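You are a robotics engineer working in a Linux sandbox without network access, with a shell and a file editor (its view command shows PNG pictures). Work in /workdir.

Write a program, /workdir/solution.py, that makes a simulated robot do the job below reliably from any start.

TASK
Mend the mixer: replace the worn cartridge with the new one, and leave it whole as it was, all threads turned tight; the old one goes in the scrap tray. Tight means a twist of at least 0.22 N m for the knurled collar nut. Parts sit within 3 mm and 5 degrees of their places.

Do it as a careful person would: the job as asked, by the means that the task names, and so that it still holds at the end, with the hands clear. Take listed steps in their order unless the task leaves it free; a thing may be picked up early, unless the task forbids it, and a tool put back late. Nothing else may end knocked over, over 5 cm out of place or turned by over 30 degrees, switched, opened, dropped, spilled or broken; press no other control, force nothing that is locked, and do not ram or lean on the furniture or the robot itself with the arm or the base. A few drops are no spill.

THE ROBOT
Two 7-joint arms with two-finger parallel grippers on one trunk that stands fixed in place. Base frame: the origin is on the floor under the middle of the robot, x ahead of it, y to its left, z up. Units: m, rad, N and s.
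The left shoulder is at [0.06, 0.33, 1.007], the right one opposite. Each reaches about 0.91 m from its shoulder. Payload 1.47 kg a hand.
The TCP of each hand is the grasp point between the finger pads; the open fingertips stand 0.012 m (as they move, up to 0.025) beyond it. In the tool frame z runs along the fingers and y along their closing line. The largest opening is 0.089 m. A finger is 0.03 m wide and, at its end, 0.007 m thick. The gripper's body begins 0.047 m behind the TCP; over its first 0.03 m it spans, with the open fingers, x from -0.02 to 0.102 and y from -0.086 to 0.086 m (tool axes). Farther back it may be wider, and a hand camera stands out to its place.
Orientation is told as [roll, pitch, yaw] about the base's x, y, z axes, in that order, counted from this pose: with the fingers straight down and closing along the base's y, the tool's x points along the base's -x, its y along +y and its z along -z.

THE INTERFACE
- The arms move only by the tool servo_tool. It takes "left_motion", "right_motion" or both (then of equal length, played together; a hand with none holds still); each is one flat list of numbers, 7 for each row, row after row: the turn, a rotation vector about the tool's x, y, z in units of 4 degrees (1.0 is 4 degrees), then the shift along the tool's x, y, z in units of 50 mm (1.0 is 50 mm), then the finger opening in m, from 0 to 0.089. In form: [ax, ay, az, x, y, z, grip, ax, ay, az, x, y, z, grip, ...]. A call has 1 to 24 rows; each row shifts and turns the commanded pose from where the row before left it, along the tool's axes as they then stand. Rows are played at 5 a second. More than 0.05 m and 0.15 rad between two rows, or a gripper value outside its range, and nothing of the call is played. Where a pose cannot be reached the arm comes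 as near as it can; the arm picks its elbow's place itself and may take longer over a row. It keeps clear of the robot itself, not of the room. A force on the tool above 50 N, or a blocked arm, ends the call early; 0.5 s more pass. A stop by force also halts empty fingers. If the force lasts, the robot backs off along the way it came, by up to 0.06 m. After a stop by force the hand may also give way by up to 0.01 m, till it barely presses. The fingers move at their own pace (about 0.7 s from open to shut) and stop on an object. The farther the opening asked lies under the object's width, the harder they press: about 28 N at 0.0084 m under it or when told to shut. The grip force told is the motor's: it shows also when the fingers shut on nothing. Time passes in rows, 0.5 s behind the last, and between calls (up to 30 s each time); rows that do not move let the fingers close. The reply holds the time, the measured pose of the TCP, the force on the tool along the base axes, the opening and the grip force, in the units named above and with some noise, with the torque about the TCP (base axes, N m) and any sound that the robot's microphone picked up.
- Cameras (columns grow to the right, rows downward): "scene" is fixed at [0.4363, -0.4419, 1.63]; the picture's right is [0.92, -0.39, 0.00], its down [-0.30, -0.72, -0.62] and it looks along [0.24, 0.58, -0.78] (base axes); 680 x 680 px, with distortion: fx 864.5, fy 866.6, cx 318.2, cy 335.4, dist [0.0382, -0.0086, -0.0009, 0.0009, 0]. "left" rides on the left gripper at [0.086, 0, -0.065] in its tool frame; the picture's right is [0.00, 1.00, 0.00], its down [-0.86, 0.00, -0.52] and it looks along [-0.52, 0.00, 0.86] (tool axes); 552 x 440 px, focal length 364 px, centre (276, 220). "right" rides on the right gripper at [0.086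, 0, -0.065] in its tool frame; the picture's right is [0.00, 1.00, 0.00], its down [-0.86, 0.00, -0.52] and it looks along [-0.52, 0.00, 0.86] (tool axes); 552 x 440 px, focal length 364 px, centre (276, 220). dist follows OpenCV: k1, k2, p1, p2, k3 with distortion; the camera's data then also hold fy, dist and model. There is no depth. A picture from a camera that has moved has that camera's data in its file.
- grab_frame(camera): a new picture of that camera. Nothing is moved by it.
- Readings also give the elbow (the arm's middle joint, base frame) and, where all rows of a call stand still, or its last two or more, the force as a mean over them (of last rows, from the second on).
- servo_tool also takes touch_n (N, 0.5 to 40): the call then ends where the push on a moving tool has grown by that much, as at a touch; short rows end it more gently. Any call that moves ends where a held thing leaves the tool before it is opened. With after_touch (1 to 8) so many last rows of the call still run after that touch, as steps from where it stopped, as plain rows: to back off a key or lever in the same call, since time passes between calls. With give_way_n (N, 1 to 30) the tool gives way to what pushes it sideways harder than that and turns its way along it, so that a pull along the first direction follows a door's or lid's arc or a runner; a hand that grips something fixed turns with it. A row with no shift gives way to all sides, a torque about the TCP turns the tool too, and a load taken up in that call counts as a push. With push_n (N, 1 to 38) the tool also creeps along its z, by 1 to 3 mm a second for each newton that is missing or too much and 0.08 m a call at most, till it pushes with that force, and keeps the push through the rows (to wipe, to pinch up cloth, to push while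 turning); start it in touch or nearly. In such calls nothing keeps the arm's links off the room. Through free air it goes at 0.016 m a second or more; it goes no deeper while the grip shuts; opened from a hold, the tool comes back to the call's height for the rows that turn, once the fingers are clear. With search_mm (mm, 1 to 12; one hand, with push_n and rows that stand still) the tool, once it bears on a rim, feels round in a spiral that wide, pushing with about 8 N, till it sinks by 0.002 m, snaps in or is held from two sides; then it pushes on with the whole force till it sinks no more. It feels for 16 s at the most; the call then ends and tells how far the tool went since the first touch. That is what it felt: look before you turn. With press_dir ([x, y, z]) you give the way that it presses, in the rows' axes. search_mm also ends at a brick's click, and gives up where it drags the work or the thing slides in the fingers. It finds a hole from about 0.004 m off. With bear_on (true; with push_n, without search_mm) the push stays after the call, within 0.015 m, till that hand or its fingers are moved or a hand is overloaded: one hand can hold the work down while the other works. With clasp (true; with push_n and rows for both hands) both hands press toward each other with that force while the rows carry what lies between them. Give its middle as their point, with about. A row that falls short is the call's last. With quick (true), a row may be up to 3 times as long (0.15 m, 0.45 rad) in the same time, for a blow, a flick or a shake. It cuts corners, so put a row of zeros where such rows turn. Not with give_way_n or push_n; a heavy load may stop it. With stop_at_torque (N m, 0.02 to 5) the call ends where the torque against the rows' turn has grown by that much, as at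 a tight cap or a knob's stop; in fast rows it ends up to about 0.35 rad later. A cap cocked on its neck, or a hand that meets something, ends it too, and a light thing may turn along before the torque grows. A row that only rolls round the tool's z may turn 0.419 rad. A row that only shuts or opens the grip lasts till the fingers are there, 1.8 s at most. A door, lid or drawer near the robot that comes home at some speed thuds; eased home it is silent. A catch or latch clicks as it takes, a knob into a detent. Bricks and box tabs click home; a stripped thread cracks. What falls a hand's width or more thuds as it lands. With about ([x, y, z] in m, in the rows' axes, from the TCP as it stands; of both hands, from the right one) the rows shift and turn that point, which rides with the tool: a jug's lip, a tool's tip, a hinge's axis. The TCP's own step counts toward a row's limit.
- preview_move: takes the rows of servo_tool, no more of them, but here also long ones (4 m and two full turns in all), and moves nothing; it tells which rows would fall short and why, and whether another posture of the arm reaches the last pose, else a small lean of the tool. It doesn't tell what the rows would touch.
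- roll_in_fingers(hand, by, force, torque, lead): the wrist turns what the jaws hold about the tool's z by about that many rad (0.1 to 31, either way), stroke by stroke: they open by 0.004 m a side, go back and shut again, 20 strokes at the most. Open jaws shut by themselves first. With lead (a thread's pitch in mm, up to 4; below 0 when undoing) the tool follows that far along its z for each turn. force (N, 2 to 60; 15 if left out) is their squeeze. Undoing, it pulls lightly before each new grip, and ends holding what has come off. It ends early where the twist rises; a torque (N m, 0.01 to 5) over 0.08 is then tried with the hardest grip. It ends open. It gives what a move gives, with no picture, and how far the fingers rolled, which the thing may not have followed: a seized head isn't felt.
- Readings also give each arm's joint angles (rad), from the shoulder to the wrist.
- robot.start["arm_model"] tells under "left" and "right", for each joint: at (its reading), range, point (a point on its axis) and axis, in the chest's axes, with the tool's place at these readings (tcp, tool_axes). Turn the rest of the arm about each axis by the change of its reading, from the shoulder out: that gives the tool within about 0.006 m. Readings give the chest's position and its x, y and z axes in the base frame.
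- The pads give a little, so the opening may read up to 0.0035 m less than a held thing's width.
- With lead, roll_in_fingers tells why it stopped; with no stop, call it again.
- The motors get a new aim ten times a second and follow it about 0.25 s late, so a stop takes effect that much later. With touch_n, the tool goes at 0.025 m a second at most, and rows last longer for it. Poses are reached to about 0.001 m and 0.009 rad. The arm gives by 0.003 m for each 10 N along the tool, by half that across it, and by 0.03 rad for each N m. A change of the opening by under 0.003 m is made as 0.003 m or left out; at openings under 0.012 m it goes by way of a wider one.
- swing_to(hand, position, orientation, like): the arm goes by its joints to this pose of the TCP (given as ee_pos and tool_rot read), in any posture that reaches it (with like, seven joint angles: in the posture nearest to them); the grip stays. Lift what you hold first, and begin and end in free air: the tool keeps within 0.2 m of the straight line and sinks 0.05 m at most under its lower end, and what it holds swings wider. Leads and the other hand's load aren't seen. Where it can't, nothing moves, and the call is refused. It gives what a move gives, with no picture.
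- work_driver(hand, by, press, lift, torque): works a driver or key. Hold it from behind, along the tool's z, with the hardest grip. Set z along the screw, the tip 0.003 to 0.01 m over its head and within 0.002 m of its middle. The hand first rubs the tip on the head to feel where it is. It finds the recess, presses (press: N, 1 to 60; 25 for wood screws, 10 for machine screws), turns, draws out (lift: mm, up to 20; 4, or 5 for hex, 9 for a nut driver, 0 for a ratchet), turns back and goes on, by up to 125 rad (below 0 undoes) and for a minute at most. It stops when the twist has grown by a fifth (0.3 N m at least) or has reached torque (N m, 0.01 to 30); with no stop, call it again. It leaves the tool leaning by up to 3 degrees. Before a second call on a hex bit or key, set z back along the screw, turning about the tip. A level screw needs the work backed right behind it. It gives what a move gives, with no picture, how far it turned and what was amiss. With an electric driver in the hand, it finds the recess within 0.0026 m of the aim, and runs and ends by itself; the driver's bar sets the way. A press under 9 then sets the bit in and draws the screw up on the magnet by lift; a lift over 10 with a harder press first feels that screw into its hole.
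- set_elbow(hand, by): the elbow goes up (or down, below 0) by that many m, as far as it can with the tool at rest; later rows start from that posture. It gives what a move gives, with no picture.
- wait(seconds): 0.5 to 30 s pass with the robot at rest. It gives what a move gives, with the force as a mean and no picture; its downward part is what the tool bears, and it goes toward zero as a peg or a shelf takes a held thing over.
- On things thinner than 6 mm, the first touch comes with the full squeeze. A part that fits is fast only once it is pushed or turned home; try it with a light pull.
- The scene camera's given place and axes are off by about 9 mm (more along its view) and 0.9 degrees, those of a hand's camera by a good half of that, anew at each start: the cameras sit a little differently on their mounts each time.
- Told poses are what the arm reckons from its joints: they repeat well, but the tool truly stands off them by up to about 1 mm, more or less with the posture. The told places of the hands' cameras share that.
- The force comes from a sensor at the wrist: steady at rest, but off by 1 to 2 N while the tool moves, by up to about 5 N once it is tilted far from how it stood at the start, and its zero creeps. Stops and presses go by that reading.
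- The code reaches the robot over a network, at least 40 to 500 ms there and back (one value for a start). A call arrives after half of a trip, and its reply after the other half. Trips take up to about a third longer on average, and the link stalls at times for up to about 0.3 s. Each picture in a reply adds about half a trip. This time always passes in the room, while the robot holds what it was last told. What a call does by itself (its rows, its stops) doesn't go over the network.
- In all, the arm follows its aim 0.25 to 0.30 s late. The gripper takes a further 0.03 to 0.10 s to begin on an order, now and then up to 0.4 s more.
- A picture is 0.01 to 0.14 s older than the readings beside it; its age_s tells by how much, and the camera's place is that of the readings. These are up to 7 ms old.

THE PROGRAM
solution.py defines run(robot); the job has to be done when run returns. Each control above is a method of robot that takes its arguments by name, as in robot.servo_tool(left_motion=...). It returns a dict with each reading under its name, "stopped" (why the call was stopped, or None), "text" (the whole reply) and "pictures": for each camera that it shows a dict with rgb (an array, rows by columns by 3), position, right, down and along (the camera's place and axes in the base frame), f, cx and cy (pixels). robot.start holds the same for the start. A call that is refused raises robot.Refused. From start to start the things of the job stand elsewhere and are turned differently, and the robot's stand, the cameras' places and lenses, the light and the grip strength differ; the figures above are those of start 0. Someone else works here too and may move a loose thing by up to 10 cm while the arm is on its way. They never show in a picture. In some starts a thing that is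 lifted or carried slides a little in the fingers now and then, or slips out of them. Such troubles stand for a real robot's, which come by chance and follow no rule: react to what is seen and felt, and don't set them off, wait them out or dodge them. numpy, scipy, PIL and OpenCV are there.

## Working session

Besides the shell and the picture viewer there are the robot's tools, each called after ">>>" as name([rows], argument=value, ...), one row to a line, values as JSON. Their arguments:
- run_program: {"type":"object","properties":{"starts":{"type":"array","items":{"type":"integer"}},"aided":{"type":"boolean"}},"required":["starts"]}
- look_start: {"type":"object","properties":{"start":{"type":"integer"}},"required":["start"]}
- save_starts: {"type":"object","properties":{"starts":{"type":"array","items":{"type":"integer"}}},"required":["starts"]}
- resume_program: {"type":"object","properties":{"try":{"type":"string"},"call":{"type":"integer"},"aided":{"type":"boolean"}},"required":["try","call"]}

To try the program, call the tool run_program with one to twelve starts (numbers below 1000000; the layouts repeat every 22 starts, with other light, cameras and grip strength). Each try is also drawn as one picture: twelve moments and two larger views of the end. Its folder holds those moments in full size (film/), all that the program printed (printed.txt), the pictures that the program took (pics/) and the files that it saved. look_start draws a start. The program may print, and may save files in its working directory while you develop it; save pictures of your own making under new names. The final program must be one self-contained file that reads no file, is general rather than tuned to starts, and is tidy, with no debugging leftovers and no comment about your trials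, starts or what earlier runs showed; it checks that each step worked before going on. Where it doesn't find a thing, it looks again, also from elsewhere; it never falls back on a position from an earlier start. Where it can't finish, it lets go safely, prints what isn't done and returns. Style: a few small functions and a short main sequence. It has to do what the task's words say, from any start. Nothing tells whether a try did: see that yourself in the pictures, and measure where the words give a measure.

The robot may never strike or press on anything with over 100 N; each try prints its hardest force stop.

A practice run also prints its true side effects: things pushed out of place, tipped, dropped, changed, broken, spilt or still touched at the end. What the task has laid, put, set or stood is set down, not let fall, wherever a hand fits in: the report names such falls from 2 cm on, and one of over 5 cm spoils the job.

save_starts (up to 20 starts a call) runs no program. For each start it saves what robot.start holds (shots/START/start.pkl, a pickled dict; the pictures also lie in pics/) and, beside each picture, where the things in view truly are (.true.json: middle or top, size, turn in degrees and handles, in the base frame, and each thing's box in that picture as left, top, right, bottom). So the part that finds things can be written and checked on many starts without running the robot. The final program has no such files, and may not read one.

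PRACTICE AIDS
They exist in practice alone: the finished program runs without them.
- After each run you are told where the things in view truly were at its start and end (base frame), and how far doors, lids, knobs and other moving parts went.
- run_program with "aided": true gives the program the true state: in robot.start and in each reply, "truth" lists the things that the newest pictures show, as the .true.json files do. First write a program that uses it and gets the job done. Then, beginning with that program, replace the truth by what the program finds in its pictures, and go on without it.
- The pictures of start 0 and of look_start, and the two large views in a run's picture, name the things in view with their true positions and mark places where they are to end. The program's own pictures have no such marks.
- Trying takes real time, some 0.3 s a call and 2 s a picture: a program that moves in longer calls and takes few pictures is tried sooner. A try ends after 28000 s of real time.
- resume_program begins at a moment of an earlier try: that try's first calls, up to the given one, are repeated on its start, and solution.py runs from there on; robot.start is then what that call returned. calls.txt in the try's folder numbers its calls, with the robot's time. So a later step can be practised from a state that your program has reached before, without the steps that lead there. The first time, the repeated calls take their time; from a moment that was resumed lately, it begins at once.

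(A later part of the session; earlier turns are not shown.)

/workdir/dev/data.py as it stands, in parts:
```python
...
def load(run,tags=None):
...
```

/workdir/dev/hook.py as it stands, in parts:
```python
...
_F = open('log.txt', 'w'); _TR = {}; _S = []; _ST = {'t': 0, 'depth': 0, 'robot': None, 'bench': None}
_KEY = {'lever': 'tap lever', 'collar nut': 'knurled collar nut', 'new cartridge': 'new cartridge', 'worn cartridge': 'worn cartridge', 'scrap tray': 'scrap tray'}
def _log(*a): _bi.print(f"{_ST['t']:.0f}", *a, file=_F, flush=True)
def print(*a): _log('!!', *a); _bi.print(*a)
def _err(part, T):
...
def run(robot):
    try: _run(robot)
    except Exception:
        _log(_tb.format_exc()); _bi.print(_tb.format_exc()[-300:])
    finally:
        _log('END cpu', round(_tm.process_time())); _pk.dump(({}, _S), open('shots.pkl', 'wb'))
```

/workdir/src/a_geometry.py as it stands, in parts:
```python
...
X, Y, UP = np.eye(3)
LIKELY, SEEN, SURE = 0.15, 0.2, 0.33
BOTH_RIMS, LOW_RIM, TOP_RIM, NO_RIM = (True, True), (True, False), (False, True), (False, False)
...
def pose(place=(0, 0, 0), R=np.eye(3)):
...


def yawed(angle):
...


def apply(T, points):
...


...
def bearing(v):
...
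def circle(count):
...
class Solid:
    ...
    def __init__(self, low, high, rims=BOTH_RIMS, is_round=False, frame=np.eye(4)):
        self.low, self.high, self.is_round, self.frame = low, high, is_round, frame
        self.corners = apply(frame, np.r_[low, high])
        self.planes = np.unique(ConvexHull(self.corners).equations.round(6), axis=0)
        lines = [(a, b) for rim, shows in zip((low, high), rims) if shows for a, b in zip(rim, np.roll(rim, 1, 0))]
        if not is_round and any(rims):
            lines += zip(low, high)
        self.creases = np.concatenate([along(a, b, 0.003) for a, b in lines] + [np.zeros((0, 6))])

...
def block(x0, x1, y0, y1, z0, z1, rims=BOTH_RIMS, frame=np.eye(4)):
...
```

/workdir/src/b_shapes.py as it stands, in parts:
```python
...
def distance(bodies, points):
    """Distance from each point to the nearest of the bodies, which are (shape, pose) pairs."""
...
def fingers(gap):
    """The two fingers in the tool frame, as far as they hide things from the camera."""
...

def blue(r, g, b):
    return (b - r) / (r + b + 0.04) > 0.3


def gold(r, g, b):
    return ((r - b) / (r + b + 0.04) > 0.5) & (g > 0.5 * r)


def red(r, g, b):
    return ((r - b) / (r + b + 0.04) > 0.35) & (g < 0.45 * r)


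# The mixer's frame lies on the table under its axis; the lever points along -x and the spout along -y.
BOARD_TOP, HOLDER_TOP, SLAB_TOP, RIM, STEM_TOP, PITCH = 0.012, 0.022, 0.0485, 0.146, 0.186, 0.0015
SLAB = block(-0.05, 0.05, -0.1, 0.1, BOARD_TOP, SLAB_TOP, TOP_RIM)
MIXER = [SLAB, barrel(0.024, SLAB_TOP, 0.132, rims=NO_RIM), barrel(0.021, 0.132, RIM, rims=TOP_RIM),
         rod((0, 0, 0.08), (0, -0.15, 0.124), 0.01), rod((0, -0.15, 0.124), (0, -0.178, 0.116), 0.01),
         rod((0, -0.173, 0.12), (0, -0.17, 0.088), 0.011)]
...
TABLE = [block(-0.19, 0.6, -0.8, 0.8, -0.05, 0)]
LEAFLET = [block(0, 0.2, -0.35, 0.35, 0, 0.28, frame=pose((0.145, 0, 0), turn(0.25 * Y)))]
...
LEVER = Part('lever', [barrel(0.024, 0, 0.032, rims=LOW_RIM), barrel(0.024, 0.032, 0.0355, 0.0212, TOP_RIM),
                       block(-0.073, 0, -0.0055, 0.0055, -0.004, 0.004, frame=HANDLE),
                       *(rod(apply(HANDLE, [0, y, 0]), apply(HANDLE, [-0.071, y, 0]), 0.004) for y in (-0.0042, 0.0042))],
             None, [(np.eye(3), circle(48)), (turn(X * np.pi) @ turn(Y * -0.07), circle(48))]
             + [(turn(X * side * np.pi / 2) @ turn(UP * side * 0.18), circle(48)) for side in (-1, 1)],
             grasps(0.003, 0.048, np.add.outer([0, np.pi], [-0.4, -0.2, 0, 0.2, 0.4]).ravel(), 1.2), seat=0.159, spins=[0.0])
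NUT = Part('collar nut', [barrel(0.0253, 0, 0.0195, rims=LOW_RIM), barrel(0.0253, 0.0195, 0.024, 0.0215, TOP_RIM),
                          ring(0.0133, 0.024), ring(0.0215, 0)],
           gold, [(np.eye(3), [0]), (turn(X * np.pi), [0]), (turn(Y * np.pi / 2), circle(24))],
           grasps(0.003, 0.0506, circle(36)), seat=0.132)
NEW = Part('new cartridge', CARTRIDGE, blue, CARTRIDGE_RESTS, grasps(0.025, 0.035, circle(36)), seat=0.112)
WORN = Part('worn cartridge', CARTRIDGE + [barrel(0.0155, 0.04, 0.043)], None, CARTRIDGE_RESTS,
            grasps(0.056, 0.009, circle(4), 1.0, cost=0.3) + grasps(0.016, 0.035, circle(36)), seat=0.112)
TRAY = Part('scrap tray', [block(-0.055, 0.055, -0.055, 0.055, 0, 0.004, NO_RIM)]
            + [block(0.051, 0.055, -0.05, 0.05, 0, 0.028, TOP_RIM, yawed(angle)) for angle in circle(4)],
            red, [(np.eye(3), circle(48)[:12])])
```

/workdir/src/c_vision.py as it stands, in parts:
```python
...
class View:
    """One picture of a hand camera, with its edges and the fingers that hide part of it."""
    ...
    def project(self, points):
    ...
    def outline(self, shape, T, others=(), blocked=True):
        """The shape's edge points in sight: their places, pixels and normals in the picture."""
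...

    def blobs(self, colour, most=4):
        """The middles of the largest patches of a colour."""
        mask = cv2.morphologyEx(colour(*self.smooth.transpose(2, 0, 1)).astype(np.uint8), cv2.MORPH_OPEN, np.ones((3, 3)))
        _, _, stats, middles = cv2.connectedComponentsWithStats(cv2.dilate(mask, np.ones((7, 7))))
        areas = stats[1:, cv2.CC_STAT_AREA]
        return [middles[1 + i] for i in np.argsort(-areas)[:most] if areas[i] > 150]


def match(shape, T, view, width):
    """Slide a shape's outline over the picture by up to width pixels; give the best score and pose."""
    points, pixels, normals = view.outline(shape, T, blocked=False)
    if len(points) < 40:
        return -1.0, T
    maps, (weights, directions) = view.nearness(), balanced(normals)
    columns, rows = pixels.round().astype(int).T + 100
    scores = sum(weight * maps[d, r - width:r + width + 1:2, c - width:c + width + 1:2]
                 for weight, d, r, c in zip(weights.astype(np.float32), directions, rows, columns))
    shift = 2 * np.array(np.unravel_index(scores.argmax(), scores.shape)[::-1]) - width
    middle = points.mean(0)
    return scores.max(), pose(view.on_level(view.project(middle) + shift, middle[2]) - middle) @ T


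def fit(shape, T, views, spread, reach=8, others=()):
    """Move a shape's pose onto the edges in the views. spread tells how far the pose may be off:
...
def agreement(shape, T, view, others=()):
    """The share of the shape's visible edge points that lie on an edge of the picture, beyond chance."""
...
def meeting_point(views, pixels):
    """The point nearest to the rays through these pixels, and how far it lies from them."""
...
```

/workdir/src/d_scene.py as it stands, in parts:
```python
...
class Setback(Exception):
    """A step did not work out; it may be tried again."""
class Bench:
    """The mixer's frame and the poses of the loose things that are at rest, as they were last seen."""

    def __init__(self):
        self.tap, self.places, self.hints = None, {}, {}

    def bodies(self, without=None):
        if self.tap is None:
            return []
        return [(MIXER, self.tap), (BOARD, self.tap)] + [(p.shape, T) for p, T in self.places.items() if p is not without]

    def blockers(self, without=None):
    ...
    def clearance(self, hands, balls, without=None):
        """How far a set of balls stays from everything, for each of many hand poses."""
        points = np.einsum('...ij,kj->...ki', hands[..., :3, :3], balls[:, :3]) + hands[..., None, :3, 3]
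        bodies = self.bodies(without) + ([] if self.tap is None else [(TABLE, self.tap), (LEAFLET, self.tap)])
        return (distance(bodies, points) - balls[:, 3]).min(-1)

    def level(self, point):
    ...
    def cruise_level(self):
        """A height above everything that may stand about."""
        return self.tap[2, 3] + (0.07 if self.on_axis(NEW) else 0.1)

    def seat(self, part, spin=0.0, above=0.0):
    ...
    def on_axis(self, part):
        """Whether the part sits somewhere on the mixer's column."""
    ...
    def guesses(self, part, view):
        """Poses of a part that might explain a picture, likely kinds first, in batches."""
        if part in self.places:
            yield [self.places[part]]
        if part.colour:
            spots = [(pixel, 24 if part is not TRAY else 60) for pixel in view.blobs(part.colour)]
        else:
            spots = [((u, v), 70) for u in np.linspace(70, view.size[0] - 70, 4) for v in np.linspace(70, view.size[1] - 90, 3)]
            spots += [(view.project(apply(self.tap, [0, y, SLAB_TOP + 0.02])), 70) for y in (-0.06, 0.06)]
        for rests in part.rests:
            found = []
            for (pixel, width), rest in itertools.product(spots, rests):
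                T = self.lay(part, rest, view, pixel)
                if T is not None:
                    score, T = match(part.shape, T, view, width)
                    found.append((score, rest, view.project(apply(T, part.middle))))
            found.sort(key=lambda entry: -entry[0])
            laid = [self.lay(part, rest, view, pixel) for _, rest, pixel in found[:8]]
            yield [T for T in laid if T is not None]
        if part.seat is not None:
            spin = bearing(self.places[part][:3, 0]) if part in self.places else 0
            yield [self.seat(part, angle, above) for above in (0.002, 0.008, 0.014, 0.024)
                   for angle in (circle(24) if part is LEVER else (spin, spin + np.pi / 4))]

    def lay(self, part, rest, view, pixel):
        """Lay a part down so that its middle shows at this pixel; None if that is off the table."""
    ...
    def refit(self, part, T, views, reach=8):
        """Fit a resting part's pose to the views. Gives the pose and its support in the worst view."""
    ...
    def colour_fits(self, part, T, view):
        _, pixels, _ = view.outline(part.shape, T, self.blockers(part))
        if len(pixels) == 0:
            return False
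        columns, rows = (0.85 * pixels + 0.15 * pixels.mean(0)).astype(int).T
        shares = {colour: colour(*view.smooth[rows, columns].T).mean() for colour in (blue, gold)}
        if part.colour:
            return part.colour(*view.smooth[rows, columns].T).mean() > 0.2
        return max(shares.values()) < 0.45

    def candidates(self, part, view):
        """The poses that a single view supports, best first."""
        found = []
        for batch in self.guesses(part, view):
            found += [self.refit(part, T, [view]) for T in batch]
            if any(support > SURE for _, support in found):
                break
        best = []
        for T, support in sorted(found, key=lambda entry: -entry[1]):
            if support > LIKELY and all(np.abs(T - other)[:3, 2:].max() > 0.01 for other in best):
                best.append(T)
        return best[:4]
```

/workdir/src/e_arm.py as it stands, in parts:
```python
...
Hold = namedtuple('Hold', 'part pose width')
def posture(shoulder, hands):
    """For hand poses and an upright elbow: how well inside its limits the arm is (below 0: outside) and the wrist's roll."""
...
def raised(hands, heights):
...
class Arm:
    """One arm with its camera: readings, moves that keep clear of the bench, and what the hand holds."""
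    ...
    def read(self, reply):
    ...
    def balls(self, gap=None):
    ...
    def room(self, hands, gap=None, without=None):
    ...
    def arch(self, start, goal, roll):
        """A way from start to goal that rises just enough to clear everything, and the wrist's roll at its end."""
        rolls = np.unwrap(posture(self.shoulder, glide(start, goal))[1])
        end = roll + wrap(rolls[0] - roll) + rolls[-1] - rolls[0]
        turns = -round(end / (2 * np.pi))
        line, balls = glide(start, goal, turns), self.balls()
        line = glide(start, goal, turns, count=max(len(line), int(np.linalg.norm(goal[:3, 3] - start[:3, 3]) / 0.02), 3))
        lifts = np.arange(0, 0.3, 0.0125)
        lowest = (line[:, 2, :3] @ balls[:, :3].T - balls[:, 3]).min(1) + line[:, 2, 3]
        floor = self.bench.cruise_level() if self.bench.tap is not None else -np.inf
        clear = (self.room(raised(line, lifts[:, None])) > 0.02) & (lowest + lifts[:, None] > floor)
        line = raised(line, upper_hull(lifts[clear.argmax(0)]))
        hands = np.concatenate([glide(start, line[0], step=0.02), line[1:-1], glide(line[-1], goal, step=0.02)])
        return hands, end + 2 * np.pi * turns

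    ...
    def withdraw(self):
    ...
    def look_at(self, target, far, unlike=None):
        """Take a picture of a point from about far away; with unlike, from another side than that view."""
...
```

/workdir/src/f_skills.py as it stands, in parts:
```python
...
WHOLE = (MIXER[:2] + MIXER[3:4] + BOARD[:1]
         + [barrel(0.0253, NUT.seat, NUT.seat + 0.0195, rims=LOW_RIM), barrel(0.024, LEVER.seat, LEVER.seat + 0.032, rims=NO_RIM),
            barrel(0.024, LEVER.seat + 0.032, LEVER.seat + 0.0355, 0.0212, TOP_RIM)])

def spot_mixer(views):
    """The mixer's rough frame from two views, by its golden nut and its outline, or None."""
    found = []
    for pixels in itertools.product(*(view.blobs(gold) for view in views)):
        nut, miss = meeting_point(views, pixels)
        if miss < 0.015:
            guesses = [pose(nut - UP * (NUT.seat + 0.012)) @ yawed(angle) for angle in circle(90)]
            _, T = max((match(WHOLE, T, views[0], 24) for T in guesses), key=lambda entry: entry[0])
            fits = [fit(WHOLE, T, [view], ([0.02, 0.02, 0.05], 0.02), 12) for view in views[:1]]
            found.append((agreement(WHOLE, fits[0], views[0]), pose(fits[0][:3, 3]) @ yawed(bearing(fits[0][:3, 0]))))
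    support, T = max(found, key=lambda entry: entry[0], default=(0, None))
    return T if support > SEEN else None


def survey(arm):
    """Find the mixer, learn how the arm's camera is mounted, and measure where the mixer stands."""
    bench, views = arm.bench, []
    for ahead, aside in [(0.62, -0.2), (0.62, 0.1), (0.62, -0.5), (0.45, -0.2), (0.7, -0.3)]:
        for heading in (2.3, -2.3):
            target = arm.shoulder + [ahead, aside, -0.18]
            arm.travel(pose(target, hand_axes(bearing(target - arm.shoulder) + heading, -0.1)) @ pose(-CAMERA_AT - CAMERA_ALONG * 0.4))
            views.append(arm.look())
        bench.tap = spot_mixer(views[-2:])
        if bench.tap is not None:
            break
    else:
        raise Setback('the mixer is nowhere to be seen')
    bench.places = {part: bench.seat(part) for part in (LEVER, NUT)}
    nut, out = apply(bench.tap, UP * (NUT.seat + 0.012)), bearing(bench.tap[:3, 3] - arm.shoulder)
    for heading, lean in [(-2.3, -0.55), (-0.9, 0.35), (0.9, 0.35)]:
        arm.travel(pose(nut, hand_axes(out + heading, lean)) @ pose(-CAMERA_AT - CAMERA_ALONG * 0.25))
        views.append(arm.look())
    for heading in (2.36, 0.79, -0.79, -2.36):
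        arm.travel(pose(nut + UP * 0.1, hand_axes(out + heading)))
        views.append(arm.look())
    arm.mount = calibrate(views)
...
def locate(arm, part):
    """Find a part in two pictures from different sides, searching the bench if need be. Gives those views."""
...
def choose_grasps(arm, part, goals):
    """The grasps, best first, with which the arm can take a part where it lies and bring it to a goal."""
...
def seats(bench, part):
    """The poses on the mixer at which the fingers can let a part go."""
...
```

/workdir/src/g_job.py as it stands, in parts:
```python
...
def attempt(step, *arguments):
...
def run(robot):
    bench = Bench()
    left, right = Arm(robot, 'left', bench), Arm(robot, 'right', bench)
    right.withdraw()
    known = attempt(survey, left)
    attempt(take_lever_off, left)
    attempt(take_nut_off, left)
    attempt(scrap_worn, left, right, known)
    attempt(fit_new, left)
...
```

```bash
cd /workdir; sed -i 's/_log(_tb.format_exc()); _bi.print(_tb.format_exc()\[-300:\])/_log(*[f"{f.name}:{f.lineno}" for f in _tb.extract_tb(__import__("sys").exc_info()[2]) if f.name != "g"], _tb.format_exc().splitlines()[-1]); _bi.print(_tb.format_exc().splitlines()[-1])/' dev/hook.py; dev/lg 018_start44 | grep -v grip_nut | sed -n 6,16p; dev/lg 018_start45 | head -8; cat dev/data.py; cat dev/mont.py
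```

```text
104 inspect[11] lever true [0.589, 0.48, 0.792] y-48 t0 err [ 0. 2.8 -2.1] y-50 t1 in hand [29.2 15. 5.5] sup 0.35 
117 release[11] l p[0.6136 0.5018 0.8165] lean0 roll2.27/2.21 g0.0640 
247 inspect[12] collar true [0.68, 0.119, 0.945] y-171 t0 err [-0.5 -0.4 0.6] y-90 t0 in hand [-0.9 -0.5 12.6] sup 0.68 
253 inspect[13] collar true [0.726, 0.481, 0.794] y-156 t1 err [-0.1 -0.9 -0.1] y-75 t0 in hand [-0.8 -0.3 13. ] sup 0.67 
261 release[13] l p[0.7241 0.48 0.7988] lean0 roll-1.95/-2.22 g0.0659 
421 !! the scrap tray is nowhere to be seen; trying again
540 !! the scrap tray is nowhere to be seen; trying again
653 !! the scrap tray is nowhere to be seen; trying again
759 !! the scrap tray is nowhere to be seen; trying again
874 !! the scrap tray is nowhere to be seen; trying again
986 !! the scrap tray is nowhere to be seen; giving up
52 !! there is no clear way for the arm; trying again
96 !! there is no clear way for the arm; trying again
141 !! there is no clear way for the arm; trying again
185 !! there is no clear way for the arm; trying again
229 !! there is no clear way for the arm; trying again
274 !! there is no clear way for the arm; giving up
274 Traceback (most recent call last):
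 File "solution.py", line 1403, in run
import sys,os,pickle,time,glob
for f in ('a_geometry','b_shapes','c_vision','d_scene'):
    if os.path.exists(f'/workdir/src/{f}.py'): exec(compile(open(f'/workdir/src/{f}.py').read(),f,'exec'))
sys.path.insert(0,'/workdir/dev')
import vis as oldvis
np.set_printoptions(precision=4, suppress=True, linewidth=200)
def load(run,tags=None):
    cache=f'/tmp/cal_{os.path.basename(run)}.pkl'
    st,S=pickle.load(open(run+'/shots.pkl','rb'))
    if os.path.exists(cache): m=pickle.load(open(cache,'rb'))
    else:
        vs=[s for s in S if s['tag']=='cal']+[st['left']]+[s for s in S if s['tag'] in('new','cart')][:3]
        m,_=oldvis.calibrate([oldvis.View({**s,'cx':s['cx']-0.5,'cy':s['cy']-0.5}) for s in vs]); pickle.dump(m,open(cache,'wb'))
    V=[View(s,m if s.get('side','left')=='left' else np.zeros(6),[(fingers(s['gap']),pose(s['tcp'],s['R']))] if 'fingers' in globals() else []) if tags is None or s['tag'] in tags else None for s in S]
    return S,V,m
def tr(s,key):
    return [t for t in s['truth'] if key in t['name']][0]
def true_pose(t,h,back=0.0):
    R=turn(UP*np.radians(t['yaw']+90))
    if t['tilt']>80: R=R@turn([0,-np.pi/2,0])
    return pose(np.array(t['centre'])+R@[back,0,-h/2],R)
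def draw(view, items, centre, half=90, size=400, text=''):
    c = view.project(np.asarray(centre)) if len(centre)==3 else centre
    zoom=size/2/half
    A = np.array([[zoom, 0, zoom * (half - c[0])], [0, zoom, zoom * (half - c[1])]])
    im = cv2.warpAffine(view.rgb, A, (size,) * 2, flags=cv2.INTER_CUBIC)
    for model, T in items:
        _, px, n = view.outline(model, T)
        for p in px @ A[:, :2].T + A[:, 2]:
            cv2.circle(im, (int(round(p[0])), int(round(p[1]))), 1, (0, 255, 0), -1)
    cv2.putText(im,text,(3,14),0,0.45,(255,255,0),1)
    return im
save=oldvis.save
import sys,glob
from PIL import Image, ImageDraw
out=sys.argv[1]; sc=float(sys.argv[2]); cols=int(sys.argv[3]); fs=sys.argv[4:]
ims=[Image.open(f).convert('RGB') for f in fs]
w=int(max(i.width for i in ims)*sc); h=int(max(i.height for i in ims)*sc)
W=Image.new('RGB',(cols*w,((len(ims)+cols-1)//cols)*h))
for k,(i,f) in enumerate(zip(ims,fs)):
    j=i.resize((int(i.width*sc),int(i.height*sc)),Image.LANCZOS); ImageDraw.Draw(j).text((3,3),f[-40:],fill=(255,255,0))
    W.paste(j,((k%cols)*w,(k//cols)*h))
W.save(out)
```

```bash
cd /workdir; cat > dev/d2.py <<'E'
import sys,os,pickle,time,glob
for f in sorted(glob.glob('/workdir/src/[a-g]_*.py')): exec(compile(open(f).read(),os.path.basename(f),'exec'))
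np.set_printoptions(precision=4, suppress=True, linewidth=200)
PARTS={p.name:p for p in (LEVER,NUT,NEW,WORN,TRAY)}
KEY={'lever': 'tap lever', 'collar nut': 'knurled collar nut', 'new cartridge': 'new cartridge', 'worn cartridge': 'worn cartridge', 'scrap tray': 'scrap tray'}
def shots(run):
    d=sorted(glob.glob(f'/workdir/runs/*{run}'))[-1]
    return pickle.load(open(d+'/shots.pkl','rb'))[1]
def view_of(s,mount=None):
    return View(s,s['mount'] if mount is None else mount,[(fingers(s['gap']),pose(s['tcp'],s['R']))])
def bench_of(s):
    b=Bench(); b.tap=s['tap']; b.places={PARTS[k]:v for k,v in s['places'].items()}; return b
def tr(s,part):
    return ([t for t in s['truth'] if t['name']==KEY[part.name]]+[None])[0]
def draw(view, items, centre=None, half=90, size=400, text=''):
    if centre is None: c=view.size/2; half=view.size[0]/2
    else: c = view.project(np.asarray(centre)) if len(centre)==3 else centre
    zoom=size/2/half
    A = np.array([[zoom, 0, zoom * (half - c[0])], [0, zoom, zoom * (half - c[1])]])
    im = cv2.warpAffine(view.rgb, A, (size,) * 2, flags=cv2.INTER_CUBIC if zoom>1 else cv2.INTER_AREA)
    for model, T in items:
        _, px, n = view.outline(model, T)
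        for p in px @ A[:, :2].T + A[:, 2]:
            x,y=int(round(p[0])), int(round(p[1]))
            if 0<=x<size and 0<=y<size: im[y,x]=(0,255,0)
            if zoom>1.5: cv2.circle(im, (x,y), 1, (0, 255, 0), -1)
    cv2.putText(im,text,(3,14),0,0.45,(255,255,0),1)
    return im
def save(ims,cols=4,path='/tmp/o.png'):
    ims=list(ims); ims+= [np.zeros_like(ims[0])]*(-len(ims)%cols)
    cv2.imwrite(path,np.vstack([np.hstack(ims[i:i+cols]) for i in range(0,len(ims),cols)])[:,:,::-1])
class FakeRobot:
    def __init__(s):
        s.start=pickle.load(open(sorted(glob.glob('/workdir/shots/*/start.pkl'))[0],'rb'))
def arm_of(s,bench=None):
    a=Arm(FakeRobot(),s['side'],bench or bench_of(s)); a.T=pose(s['tcp'],s['R']); a.gap=s['gap']; a.mount=s['mount']; a.roll=float(posture(a.shoulder,a.T)[1])
    if s['hold']: a.hold=Hold(PARTS[s['hold'][0]],*s['hold'][1:])
    return a
E
python3 - <<'E'
exec(open('/workdir/dev/d2.py').read())
S=shots('018_start44'); print(len(S),[s['tag'][:14] for s in S[14:24]], S[17]['mount']*1000)
save([draw(view_of(s),[(TRAY.shape,pose((0.755,-0.112,0.752))),(MIXER,s['tap'])],size=320,text=str(i)) for i,s in list(enumerate(S))[14:22]])
for s in S[17:21]:
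    v=view_of(s); b=bench_of(s)
    print([np.round(p) for p in v.blobs(red)], [T[:3,3] for T in b.candidates(TRAY,v)], b.refit(TRAY,pose((0.755,-0.112,0.752)),[v]))
E
```

```text
125 ['look_at:scrap_', 'look_at:scrap_', 'look_at:scrap_', 'look_at:locate', 'look_at:locate', 'look_at:locate', 'look_at:locate', 'look_at:locate', 'look_at:locate', 'look_at:locate'] [-0.0521 11.5399  0.6102  3.7872  0.1489 -8.1632]
[array([270., 223.]), array([219., 387.])] [array([ 0.7445, -0.138 ,  0.7549])] (array([[ 0.9946, -0.0025,  0.1039,  0.7551],
       [ 0.0017,  1.    ,  0.0086, -0.1127],
       [-0.1039, -0.0083,  0.9946,  0.7542],
       [ 0.    ,  0.    ,  0.    ,  1.    ]]), np.float64(0.11308912657397813))
[array([264., 238.])] [array([ 0.7516, -0.1107,  0.7554]), array([ 0.7547, -0.1156,  0.7555]), array([ 0.7535, -0.1445,  0.7563]), array([ 0.7539, -0.1135,  0.7504])] (array([[ 0.9999, -0.011 ,  0.0033,  0.754 ],
       [ 0.0111,  0.9991, -0.0402, -0.1091],
       [-0.0029,  0.0403,  0.9992,  0.7501],
       [ 0.    ,  0.    ,  0.    ,  1.    ]]), np.float64(0.2585721839218258))
[array([276., 220.])] [array([ 0.752 , -0.1097,  0.7551])] (array([[ 0.9989,  0.0309, -0.0358,  0.754 ],
       [-0.0308,  0.9995,  0.0033, -0.1126],
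       [ 0.0359, -0.0022,  0.9994,  0.7513],
       [ 0.    ,  0.    ,  0.    ,  1.    ]]), np.float64(0.24092176030030146))
[array([279., 212.]), array([283., 426.])] [] (array([[ 1.    ,  0.001 ,  0.0045,  0.7545],
       [-0.0012,  0.9991,  0.0424, -0.113 ],
       [-0.0045, -0.0424,  0.9991,  0.7521],
       [ 0.    ,  0.    ,  0.    ,  1.    ]]), np.float64(0.12030875231879765))
```

View /tmp/o.png

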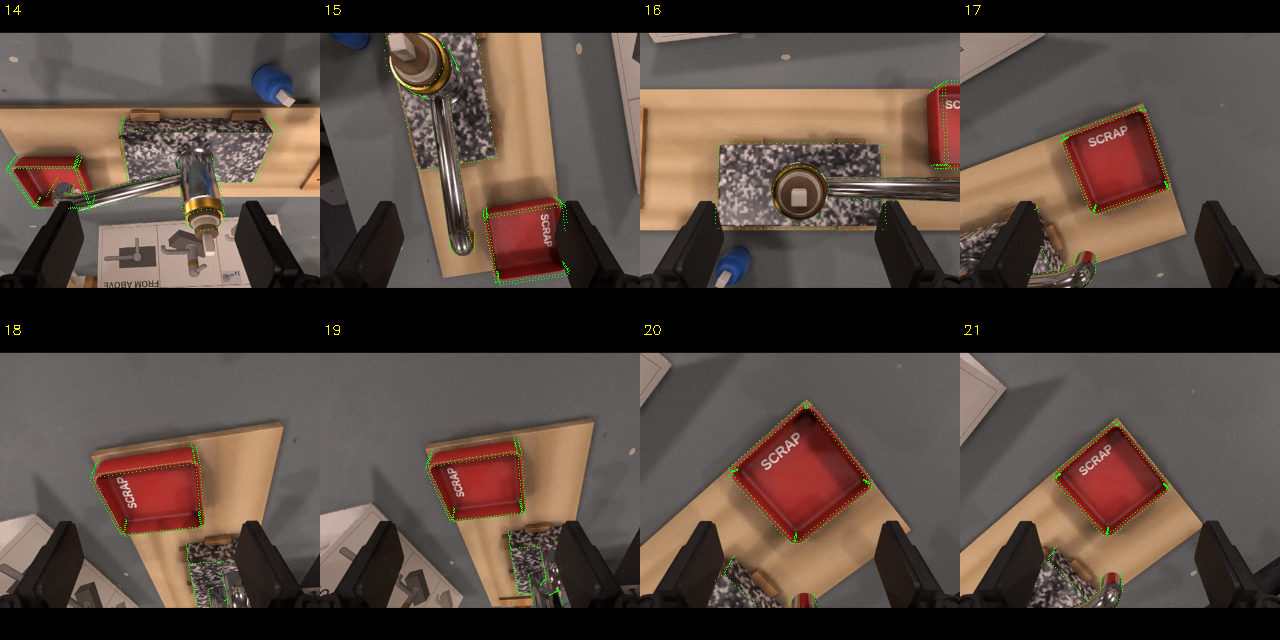

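```bash
cd /workdir; python3 - <<'E'
p='src/a_geometry.py'; s=open(p).read()
s=s.replace("""        if not is_round and any(rims):
            lines += zip(low, high)
""","""        if not is_round:
            lines = [(a, b) for a, b in lines if np.linalg.norm(a - b) > 0.005] + list(zip(low, high) if all(rims) else [])
""")
open(p,'w').write(s)
p='src/b_shapes.py'; s=open(p).read()
s=s.replace("block(-0.055, 0.055, -0.055, 0.055, 0, 0.004, NO_RIM)","block(-0.055, 0.055, -0.055, 0.055, 0, 0.004, LOW_RIM)")
open(p,'w').write(s)
E
python3 - <<'E'
exec(open('/workdir/dev/d2.py').read())
S=shots('018_start44')
T=pose((0.755,-0.112,0.752))
ims=[draw(view_of(S[i]),[(TRAY.shape,T)],apply(T,TRAY.middle),half=135,size=420) for i in (17,18,20)]
for s in S[17:22]:
    v=view_of(s); b=bench_of(s); r=b.refit(TRAY,T,[v])
    print([T[:3,3] for T in b.candidates(TRAY,v)][:1], r[0][:3,3], r[1])
S=shots('018_start45'); print(len(S),[s['tag'][:6] for s in S[:10]])
ims+=[draw(view_of(s),[(WHOLE,s['tap'])] if s['tap'] is not None else [],size=420) for s in S[:3]]
save(ims,3)
for k in (0,2,4): print(spot_mixer([view_of(s) for s in S[k:k+2]]))
E
```

```text
[array([ 0.7559, -0.1135,  0.7556])] [ 0.7546 -0.1124  0.7516] 0.3050350192650227
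[array([ 0.7552, -0.1162,  0.7544])] [ 0.754  -0.1122  0.7504] 0.3407288444956701
[array([ 0.755 , -0.1159,  0.7568])] [ 0.754  -0.1123  0.7509] 0.358065078274115
[array([ 0.7543, -0.1127,  0.7513])] [ 0.7545 -0.113   0.752 ] 0.2947859865941852
[array([ 0.7554, -0.1135,  0.7544])] [ 0.7549 -0.1128  0.7526] 0.3373127512462736
24 ['survey', 'survey', 'survey', 'survey', 'survey', 'survey', 'survey', 'survey', 'survey', 'survey']
None
None
None
```

View /tmp/o.png

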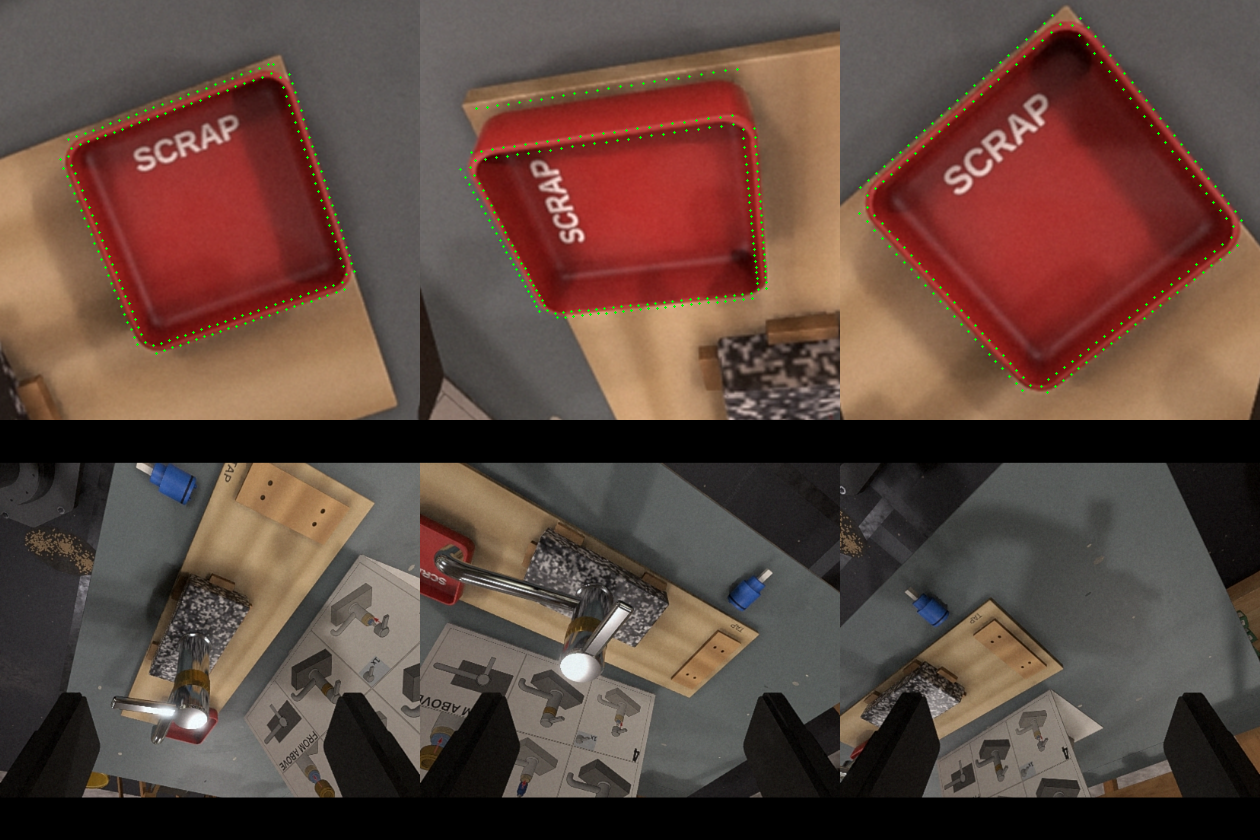

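```bash
cd /workdir; python3 - <<'E'
p='src/b_shapes.py'; s=open(p).read()
s=s.replace("block(-0.055, 0.055, -0.055, 0.055, 0, 0.004, LOW_RIM)","block(-0.049, 0.049, -0.049, 0.049, 0, 0.004, LOW_RIM)").replace("block(0.051, 0.055, -0.05, 0.05, 0, 0.028, TOP_RIM, yawed(angle))","block(0.05, 0.053, -0.046, 0.046, 0.004, 0.028, TOP_RIM, yawed(angle))")
open(p,'w').write(s)
E
python3 - <<'E'
exec(open('/workdir/dev/d2.py').read())
S=shots('018_start44')
T=pose((0.755,-0.112,0.752))
for s in S[17:22]:
    v=view_of(s); b=bench_of(s); r=b.refit(TRAY,T,[v])
    print([T[:3,3] for T in b.candidates(TRAY,v)][:1], r[0][:3,3], r[1])
def speck(v):
    g=np.log(v.smooth.mean(2)+0.05)
    gx,gy=(cv2.Scharr(g,cv2.CV_32F,dx,1-dx)/32 for dx in (1,0))
    xx,xy,yy=(cv2.GaussianBlur(a,(0,0),3) for a in (gx*gx,gx*gy,gy*gy))
    return np.sqrt(((xx+yy)/2-np.hypot((xx-yy)/2,xy)).clip(0))
ims=[]
for run,ty in (('018_start45',0.07),('018_start44',0.12)):
  S=shots(run)
  for s in S[:2]:
    v=view_of(s); c=np.array([0.68,ty,0.884])
    ims.append(draw(v,[],c,half=50,size=300))
    rgb=v.rgb.copy(); v.rgb=np.dstack([gold(*v.smooth.transpose(2,0,1))*255,(speck(v)*2000).clip(0,255),(speck(v)>0.045)*255]).astype(np.uint8)
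    ims.append(draw(v,[],size=300))
save(ims,4)
E
```

```text
[array([ 0.7568, -0.1133,  0.7605])] [ 0.7567 -0.1133  0.7602] 0.48171583199562196
[array([ 0.753 , -0.1168,  0.755 ])] [ 0.7529 -0.1169  0.7551] 0.47150492741171585
[array([ 0.7534, -0.1167,  0.7561])] [ 0.7533 -0.1169  0.7562] 0.5089371207056039
[array([ 0.7549, -0.1133,  0.7579])] [ 0.7549 -0.1133  0.7577] 0.5500934224952412
[array([ 0.7561, -0.1151,  0.7616])] [ 0.7551 -0.1133  0.7594] 0.3985755063102645
```

View /tmp/o.png

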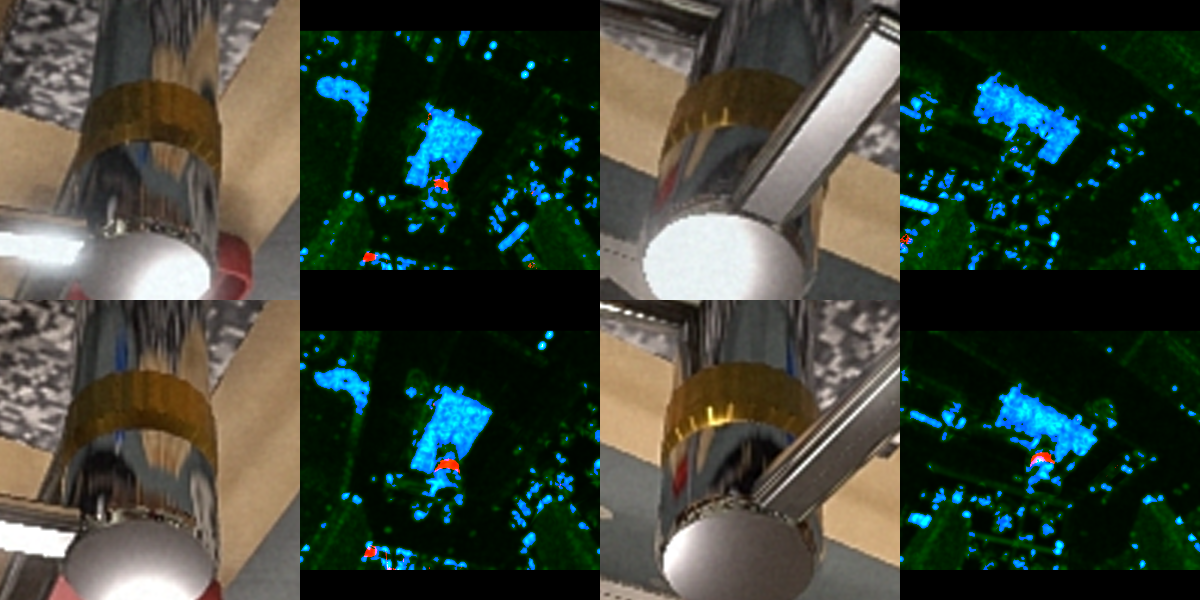

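```bash
cd /workdir; cat > dev/ed.py <<'E'
def sub(f, old, new, count=1):
    p = '/workdir/src/' + [n for n in __import__('os').listdir('/workdir/src') if n.startswith(f)][0]
    s = open(p).read()
    assert s.count(old) >= 1, ('missing', old[:60])
    assert count == 0 or s.count(old) == count, ('ambiguous', old[:60], s.count(old))
    open(p, 'w').write(s.replace(old, new))
def between(f, start, end, new):
    p = '/workdir/src/' + [n for n in __import__('os').listdir('/workdir/src') if n.startswith(f)][0]
    s = open(p).read(); i = s.index(start); j = s.index(end, i + 1) if end else len(s)
    open(p, 'w').write(s[:i] + new + s[j:])
E
python3 - <<'E'
exec(open('/workdir/dev/ed.py').read())
sub('b',"block(0.05, 0.053, -0.046","block(0.051, 0.054, -0.046")
between('b',"def blue(","# The mixer's frame",'''def blue(r, g, b):
    """Like gold and red: how strongly pixels have the colour; from 1 on they clearly have it."""
    return (b - r) / (r + b + 0.04) / 0.3


def gold(r, g, b):
    return (r - b) / (r + b + 0.04) / 0.5 * (g > 0.5 * r)


def red(r, g, b):
    return (r - b) / (r + b + 0.04) / 0.35 * (g < 0.45 * r)


''')
between('c',"    def blobs(","def match(",'''    def coloured(self, colour):
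        return colour(*self.smooth.transpose(2, 0, 1)) > 1

    def speckled(self):
        """Where the picture has fine edges in all directions, as on granite."""
        shade = np.log(self.smooth.mean(2) + 0.05)
        gx, gy = (cv2.Scharr(shade, cv2.CV_32F, dx, 1 - dx) / 32 for dx in (1, 0))
        xx, xy, yy = (cv2.GaussianBlur(product, (0, 0), 3) for product in (gx * gx, gx * gy, gy * gy))
        fine = (xx + yy) / 2 - np.hypot((xx - yy) / 2, xy)
        return cv2.blur((fine > 0.12 * np.percentile(fine, 99)).astype(np.float32), (17, 17)) > 0.8


def blobs(mask, most=4):
    """The middles of a mask's largest patches."""
    mask = cv2.morphologyEx(mask.astype(np.uint8), cv2.MORPH_OPEN, np.ones((3, 3)))
    _, _, stats, middles = cv2.connectedComponentsWithStats(cv2.dilate(mask, np.ones((7, 7))))
    areas = stats[1:, cv2.CC_STAT_AREA]
    return [middles[1 + i] for i in np.argsort(-areas)[:most] if areas[i] > 150]


''')
sub('d','''    def __init__(self):
        self.tap, self.places, self.hints = None, {}, {}
''','''    def __init__(self, free_above):
        self.tap, self.places, self.hints, self.free_above = None, {}, {}, free_above
''')
sub('d','''        bodies = self.bodies(without) + ([] if self.tap is None else [(TABLE, self.tap), (LEAFLET, self.tap)])
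        return (distance(bodies, points) - balls[:, 3]).min(-1)
''','''        if self.tap is None:
            return (points[..., 2] - self.free_above - balls[:, 3]).min(-1)
        return (distance(self.bodies(without) + [(TABLE, self.tap), (LEAFLET, self.tap)], points) - balls[:, 3]).min(-1)
''')
sub('d','''        return self.tap[2, 3] + (0.07 if self.on_axis(NEW) else 0.1)
''','''        return self.free_above if self.tap is None else self.tap[2, 3] + (0.07 if self.on_axis(NEW) else 0.1)
''')
sub('e','''        floor = self.bench.cruise_level() if self.bench.tap is not None else -np.inf
        clear = (self.room(raised(line, lifts[:, None])) > 0.02) & (lowest + lifts[:, None] > floor)
''','''        clear = (self.room(raised(line, lifts[:, None])) > 0.02) & (lowest + lifts[:, None] > self.bench.cruise_level())
''')
between('d',"        if part.colour:\n            spots","        if part.seat is not None:",'''        coloured = [(pixel, 60 if part is TRAY else 24) for pixel in blobs(view.coloured(part.colour))] if part.colour else []
        anywhere = [((u, v), 70) for u in np.linspace(70, view.size[0] - 70, 4) for v in np.linspace(70, view.size[1] - 90, 3)]
        anywhere += [(view.project(apply(self.tap, [0, y, SLAB_TOP + 0.02])), 70) for y in (-0.06, 0.06)]
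        for spots, rests in itertools.product([coloured] if part in (NEW, TRAY) else [coloured, anywhere], part.rests):
            found = []
            for (pixel, width), rest in itertools.product(spots, rests):
                T = self.lay(part, rest, view, pixel)
                if T is not None:
                    score, T = match(part.shape, T, view, width)
                    found.append((score, rest, view.project(apply(T, part.middle))))
            found.sort(key=lambda entry: -entry[0])
            laid = [self.lay(part, rest, view, pixel) for _, rest, pixel in found[:8]]
            yield [T for T in laid if T is not None]
''')
between('d',"        shares = {","    def candidates",'''        inside = view.smooth[rows, columns].T
        if part.colour:
            return (part.colour(*inside) > 0.75).mean() > 0.2
        return max((colour(*inside) > 1).mean() for colour in (blue, gold)) < 0.45

''')
between('f',"def spot_mixer(","    bench.places = {part: bench.seat(part) for",'''def spot_mixer(views):
    """The mixer's rough frame from two views, by its granite slab and its outline, or None."""
    found = []
    for pixels in itertools.product(*(blobs(view.speckled(), 2) for view in views)):
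        slab, miss = meeting_point(views, pixels)
        if miss < 0.03:
            guesses = [pose(slab - UP * depth) @ yawed(angle) for angle in circle(90) for depth in (0.02, 0.045, 0.07)]
            for view in views:
                _, T = max((match(WHOLE, T, view, 50) for T in guesses), key=lambda entry: entry[0])
                T = fit(WHOLE, T, [view], ([0.02, 0.02, 0.05], 0.02), 12)
                found.append((agreement(WHOLE, T, view), pose(T[:3, 3]) @ yawed(bearing(T[:3, 0]))))
    support, T = max(found, key=lambda entry: entry[0], default=(0, None))
    return T if support > SEEN else None


def survey(arm):
    """Find the mixer, learn how the arm's camera is mounted, and measure where the mixer stands."""
    bench, views = arm.bench, []
    for ahead, aside in [(0.6, -0.2), (0.6, 0.05), (0.55, -0.45), (0.4, -0.2), (0.7, -0.2)]:
        views.append(arm.look_at(arm.shoulder + [ahead, aside, -0.2], 0.42))
        views.append(arm.look_at(arm.shoulder + [ahead, aside, -0.2], 0.42, unlike=views[-1]))
        bench.tap = spot_mixer(views[-2:])
        if bench.tap is not None:
            break
    else:
        raise Setback('the mixer is nowhere to be seen')
''')
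sub('g',"bench = Bench()","bench = Bench(free_above=robot.start['chest position'][2])")
E
sed -i 's/b=Bench();/b=Bench(1.007);/' dev/d2.py
python3 - <<'E'
exec(open('/workdir/dev/d2.py').read())
for run in ('018_start45','018_start44'):
    S=shots(run); t=time.time(); T=spot_mixer([view_of(s) for s in S[:2]]); print(T[:3,3],bearing(T[:3,0]),time.time()-t)
E
cat > dev/x1.py <<'E'

def _run(robot):
    bench = Bench(free_above=robot.start['chest position'][2])
    left, right = Arm(robot, 'left', bench), Arm(robot, 'right', bench)
    right.withdraw()
    known = attempt(survey, left)
    for p in (LEVER, NEW, TRAY):
        if p in bench.places: _log(_err(p, bench.places[p]))
    locate(left, NEW)
    gs = choose_grasps(left, NEW, seats(bench, NEW))
    _log([round(float(np.degrees(np.arccos(-(bench.places[NEW] @ g.pose)[2, 2])))) for g in gs])
E
dev/build dev/x1.py
```

```text
1428 solution.pyTraceback (most recent call last):
  File "<stdin>", line 3, in <module>
TypeError: 'NoneType' object is not subscriptable
```

>>> run_program(starts=[45,46,47,48,49,50], aided=true)

```text
start 45: the program ran to its end; ended at 238 s after 104 calls; force stops 0; side effects: none; picture: runs/019_start45/film.png
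truly, at the start (base frame, m): new cartridge middle [0.556, 0.276, 0.758], turned -93.0 degrees; knurled collar nut middle [0.68, 0.07, 0.884], turned -90.0 degrees; tap lever middle [0.644, 0.07, 0.921], turned -90.0 degrees; scrap tray inside top [0.755, -0.162, 0.756], turned -90.0 degrees
truly, at the end (base frame, m): new cartridge middle [0.556, 0.276, 0.758], turned -93.0 degrees; knurled collar nut middle [0.68, 0.07, 0.884], turned -90.0 degrees; tap lever middle [0.644, 0.07, 0.921], turned -90.0 degrees; scrap tray inside top [0.755, -0.162, 0.756], turned -90.0 degrees; mixer tap middle [0.68, 0.026, 0.819], turned -90.0 degrees; tap kit board middle [0.715, 0.07, 0.751], turned -90.0 degrees; tap leaflet middle [0.961, 0.094, 0.873], turned -86.0 degrees; scrap tray middle [0.755, -0.162, 0.766], turned -90.0 degrees
the arm did not arrive; trying again
the arm did not arrive; trying again
the arm did not arrive; trying again
the arm did not arrive; trying again
the arm did not arrive; trying again
the arm did not arrive; giving up
<run_path>.Setback: the arm did not arrive

start 46: the program ran to its end; ended at 222 s after 101 calls; force stops 0; side effects: none; picture: runs/019_start46/film.png
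truly, at the start (base frame, m): new cartridge middle [0.681, 0.233, 0.789], turned 108.0 degrees; knurled collar nut middle [0.68, 0.07, 0.884], turned -90.0 degrees; tap lever middle [0.644, 0.07, 0.921], turned -90.0 degrees; scrap tray inside top [0.755, -0.162, 0.756], turned -90.0 degrees
truly, at the end (base frame, m): new cartridge middle [0.681, 0.233, 0.789], turned 108.0 degrees; knurled collar nut middle [0.68, 0.07, 0.884], turned -90.0 degrees; tap lever middle [0.644, 0.07, 0.921], turned -90.0 degrees; scrap tray inside top [0.755, -0.162, 0.756], turned -90.0 degrees; mixer tap middle [0.68, 0.026, 0.819], turned -90.0 degrees; tap kit board middle [0.715, 0.07, 0.751], turned -90.0 degrees; tap leaflet middle [0.97, 0.053, 0.873], turned -88.0 degrees; scrap tray middle [0.755, -0.162, 0.766], turned -90.0 degrees
the arm did not arrive; trying again
there is no clear way for the arm; trying again
the arm did not arrive; trying again
there is no clear way for the arm; trying again
the arm did not arrive; trying again
there is no clear way for the arm; giving up
<run_path>.Setback: there is no clear way for the arm

start 47: the program ran to its end; ended at 66 s after 35 calls; force stops 0; side effects: none; picture: runs/019_start47/film.png
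truly, at the start (base frame, m): new cartridge middle [0.572, 0.121, 0.777], turned 122.0 degrees; knurled collar nut middle [0.68, 0.07, 0.884], turned -90.0 degrees; tap lever middle [0.644, 0.07, 0.921], turned -90.0 degrees; scrap tray inside top [0.755, -0.162, 0.756], turned -90.0 degrees
truly, at the end (base frame, m): new cartridge middle [0.572, 0.121, 0.777], turned 122.0 degrees; tap lever middle [0.644, 0.07, 0.921], turned -90.0 degrees; mixer tap middle [0.68, 0.026, 0.819], turned -90.0 degrees; tap kit board middle [0.715, 0.07, 0.751], turned -90.0 degrees; scrap tray middle [0.755, -0.162, 0.766], turned -90.0 degrees; tap leaflet middle [0.989, 0.038, 0.873], turned -97.0 degrees

start 48: the program ran to its end; ended at 75 s after 35 calls; force stops 0; side effects: none; picture: runs/019_start48/film.png
truly, at the start (base frame, m): new cartridge middle [0.561, 0.371, 0.757], turned 94.0 degrees; knurled collar nut middle [0.68, 0.12, 0.884], turned -90.0 degrees; tap lever middle [0.644, 0.12, 0.921], turned -90.0 degrees; scrap tray inside top [0.755, -0.112, 0.756], turned -90.0 degrees; mixer tap middle [0.68, 0.076, 0.819], turned -90.0 degrees; tap kit board middle [0.715, 0.12, 0.751], turned -90.0 degrees
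truly, at the end (base frame, m): new cartridge middle [0.561, 0.371, 0.757], turned 94.0 degrees; knurled collar nut middle [0.68, 0.12, 0.884], turned -90.0 degrees; tap lever middle [0.644, 0.12, 0.921], turned -90.0 degrees; mixer tap middle [0.68, 0.076, 0.819], turned -90.0 degrees; tap kit board middle [0.715, 0.12, 0.751], turned -90.0 degrees; tap leaflet middle [0.996, 0.202, 0.873], turned -104.0 degrees

start 49: the program ran to its end; ended at 70 s after 35 calls; force stops 0; side effects: none; picture: runs/019_start49/film.png
truly, at the start (base frame, m): new cartridge middle [0.57, 0.207, 0.777], turned 88.0 degrees; knurled collar nut middle [0.68, 0.07, 0.884], turned -90.0 degrees; tap lever middle [0.644, 0.07, 0.921], turned -90.0 degrees; scrap tray inside top [0.755, -0.162, 0.756], turned -90.0 degrees
truly, at the end (base frame, m): new cartridge middle [0.57, 0.207, 0.777], turned 88.0 degrees; knurled collar nut middle [0.68, 0.07, 0.884], turned -90.0 degrees; tap lever middle [0.644, 0.07, 0.921], turned -90.0 degrees; scrap tray inside top [0.755, -0.162, 0.756], turned -90.0 degrees; mixer tap middle [0.68, 0.026, 0.819], turned -90.0 degrees; tap kit board middle [0.715, 0.07, 0.751], turned -90.0 degrees; scrap tray middle [0.755, -0.162, 0.766], turned -90.0 degrees

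start 50: the program ran to its end; ended at 249 s after 107 calls; force stops 0; side effects: none; picture: runs/019_start50/film.png
truly, at the start (base frame, m): new cartridge middle [0.574, 0.312, 0.757], turned 79.0 degrees; knurled collar nut middle [0.68, 0.07, 0.884], turned -90.0 degrees; tap lever middle [0.644, 0.07, 0.921], turned -90.0 degrees; scrap tray inside top [0.755, -0.162, 0.756], turned -90.0 degrees
truly, at the end (base frame, m): new cartridge middle [0.574, 0.312, 0.757], turned 79.0 degrees; knurled collar nut middle [0.68, 0.07, 0.884], turned -90.0 degrees; tap lever middle [0.644, 0.07, 0.921], turned -90.0 degrees; scrap tray inside top [0.755, -0.162, 0.756], turned -90.0 degrees; mixer tap middle [0.68, 0.026, 0.819], turned -90.0 degrees; tap kit board middle [0.715, 0.07, 0.751], turned -90.0 degrees; scrap tray middle [0.755, -0.162, 0.766], turned -90.0 degrees; tap leaflet middle [0.988, 0.007, 0.873], turned -96.0 degrees
the arm did not arrive; trying again
the arm did not arrive; trying again
the arm did not arrive; trying again
the arm did not arrive; trying again
the arm did not arrive; trying again
the arm did not arrive; giving up
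<run_path>.Setback: the arm did not arrive
```

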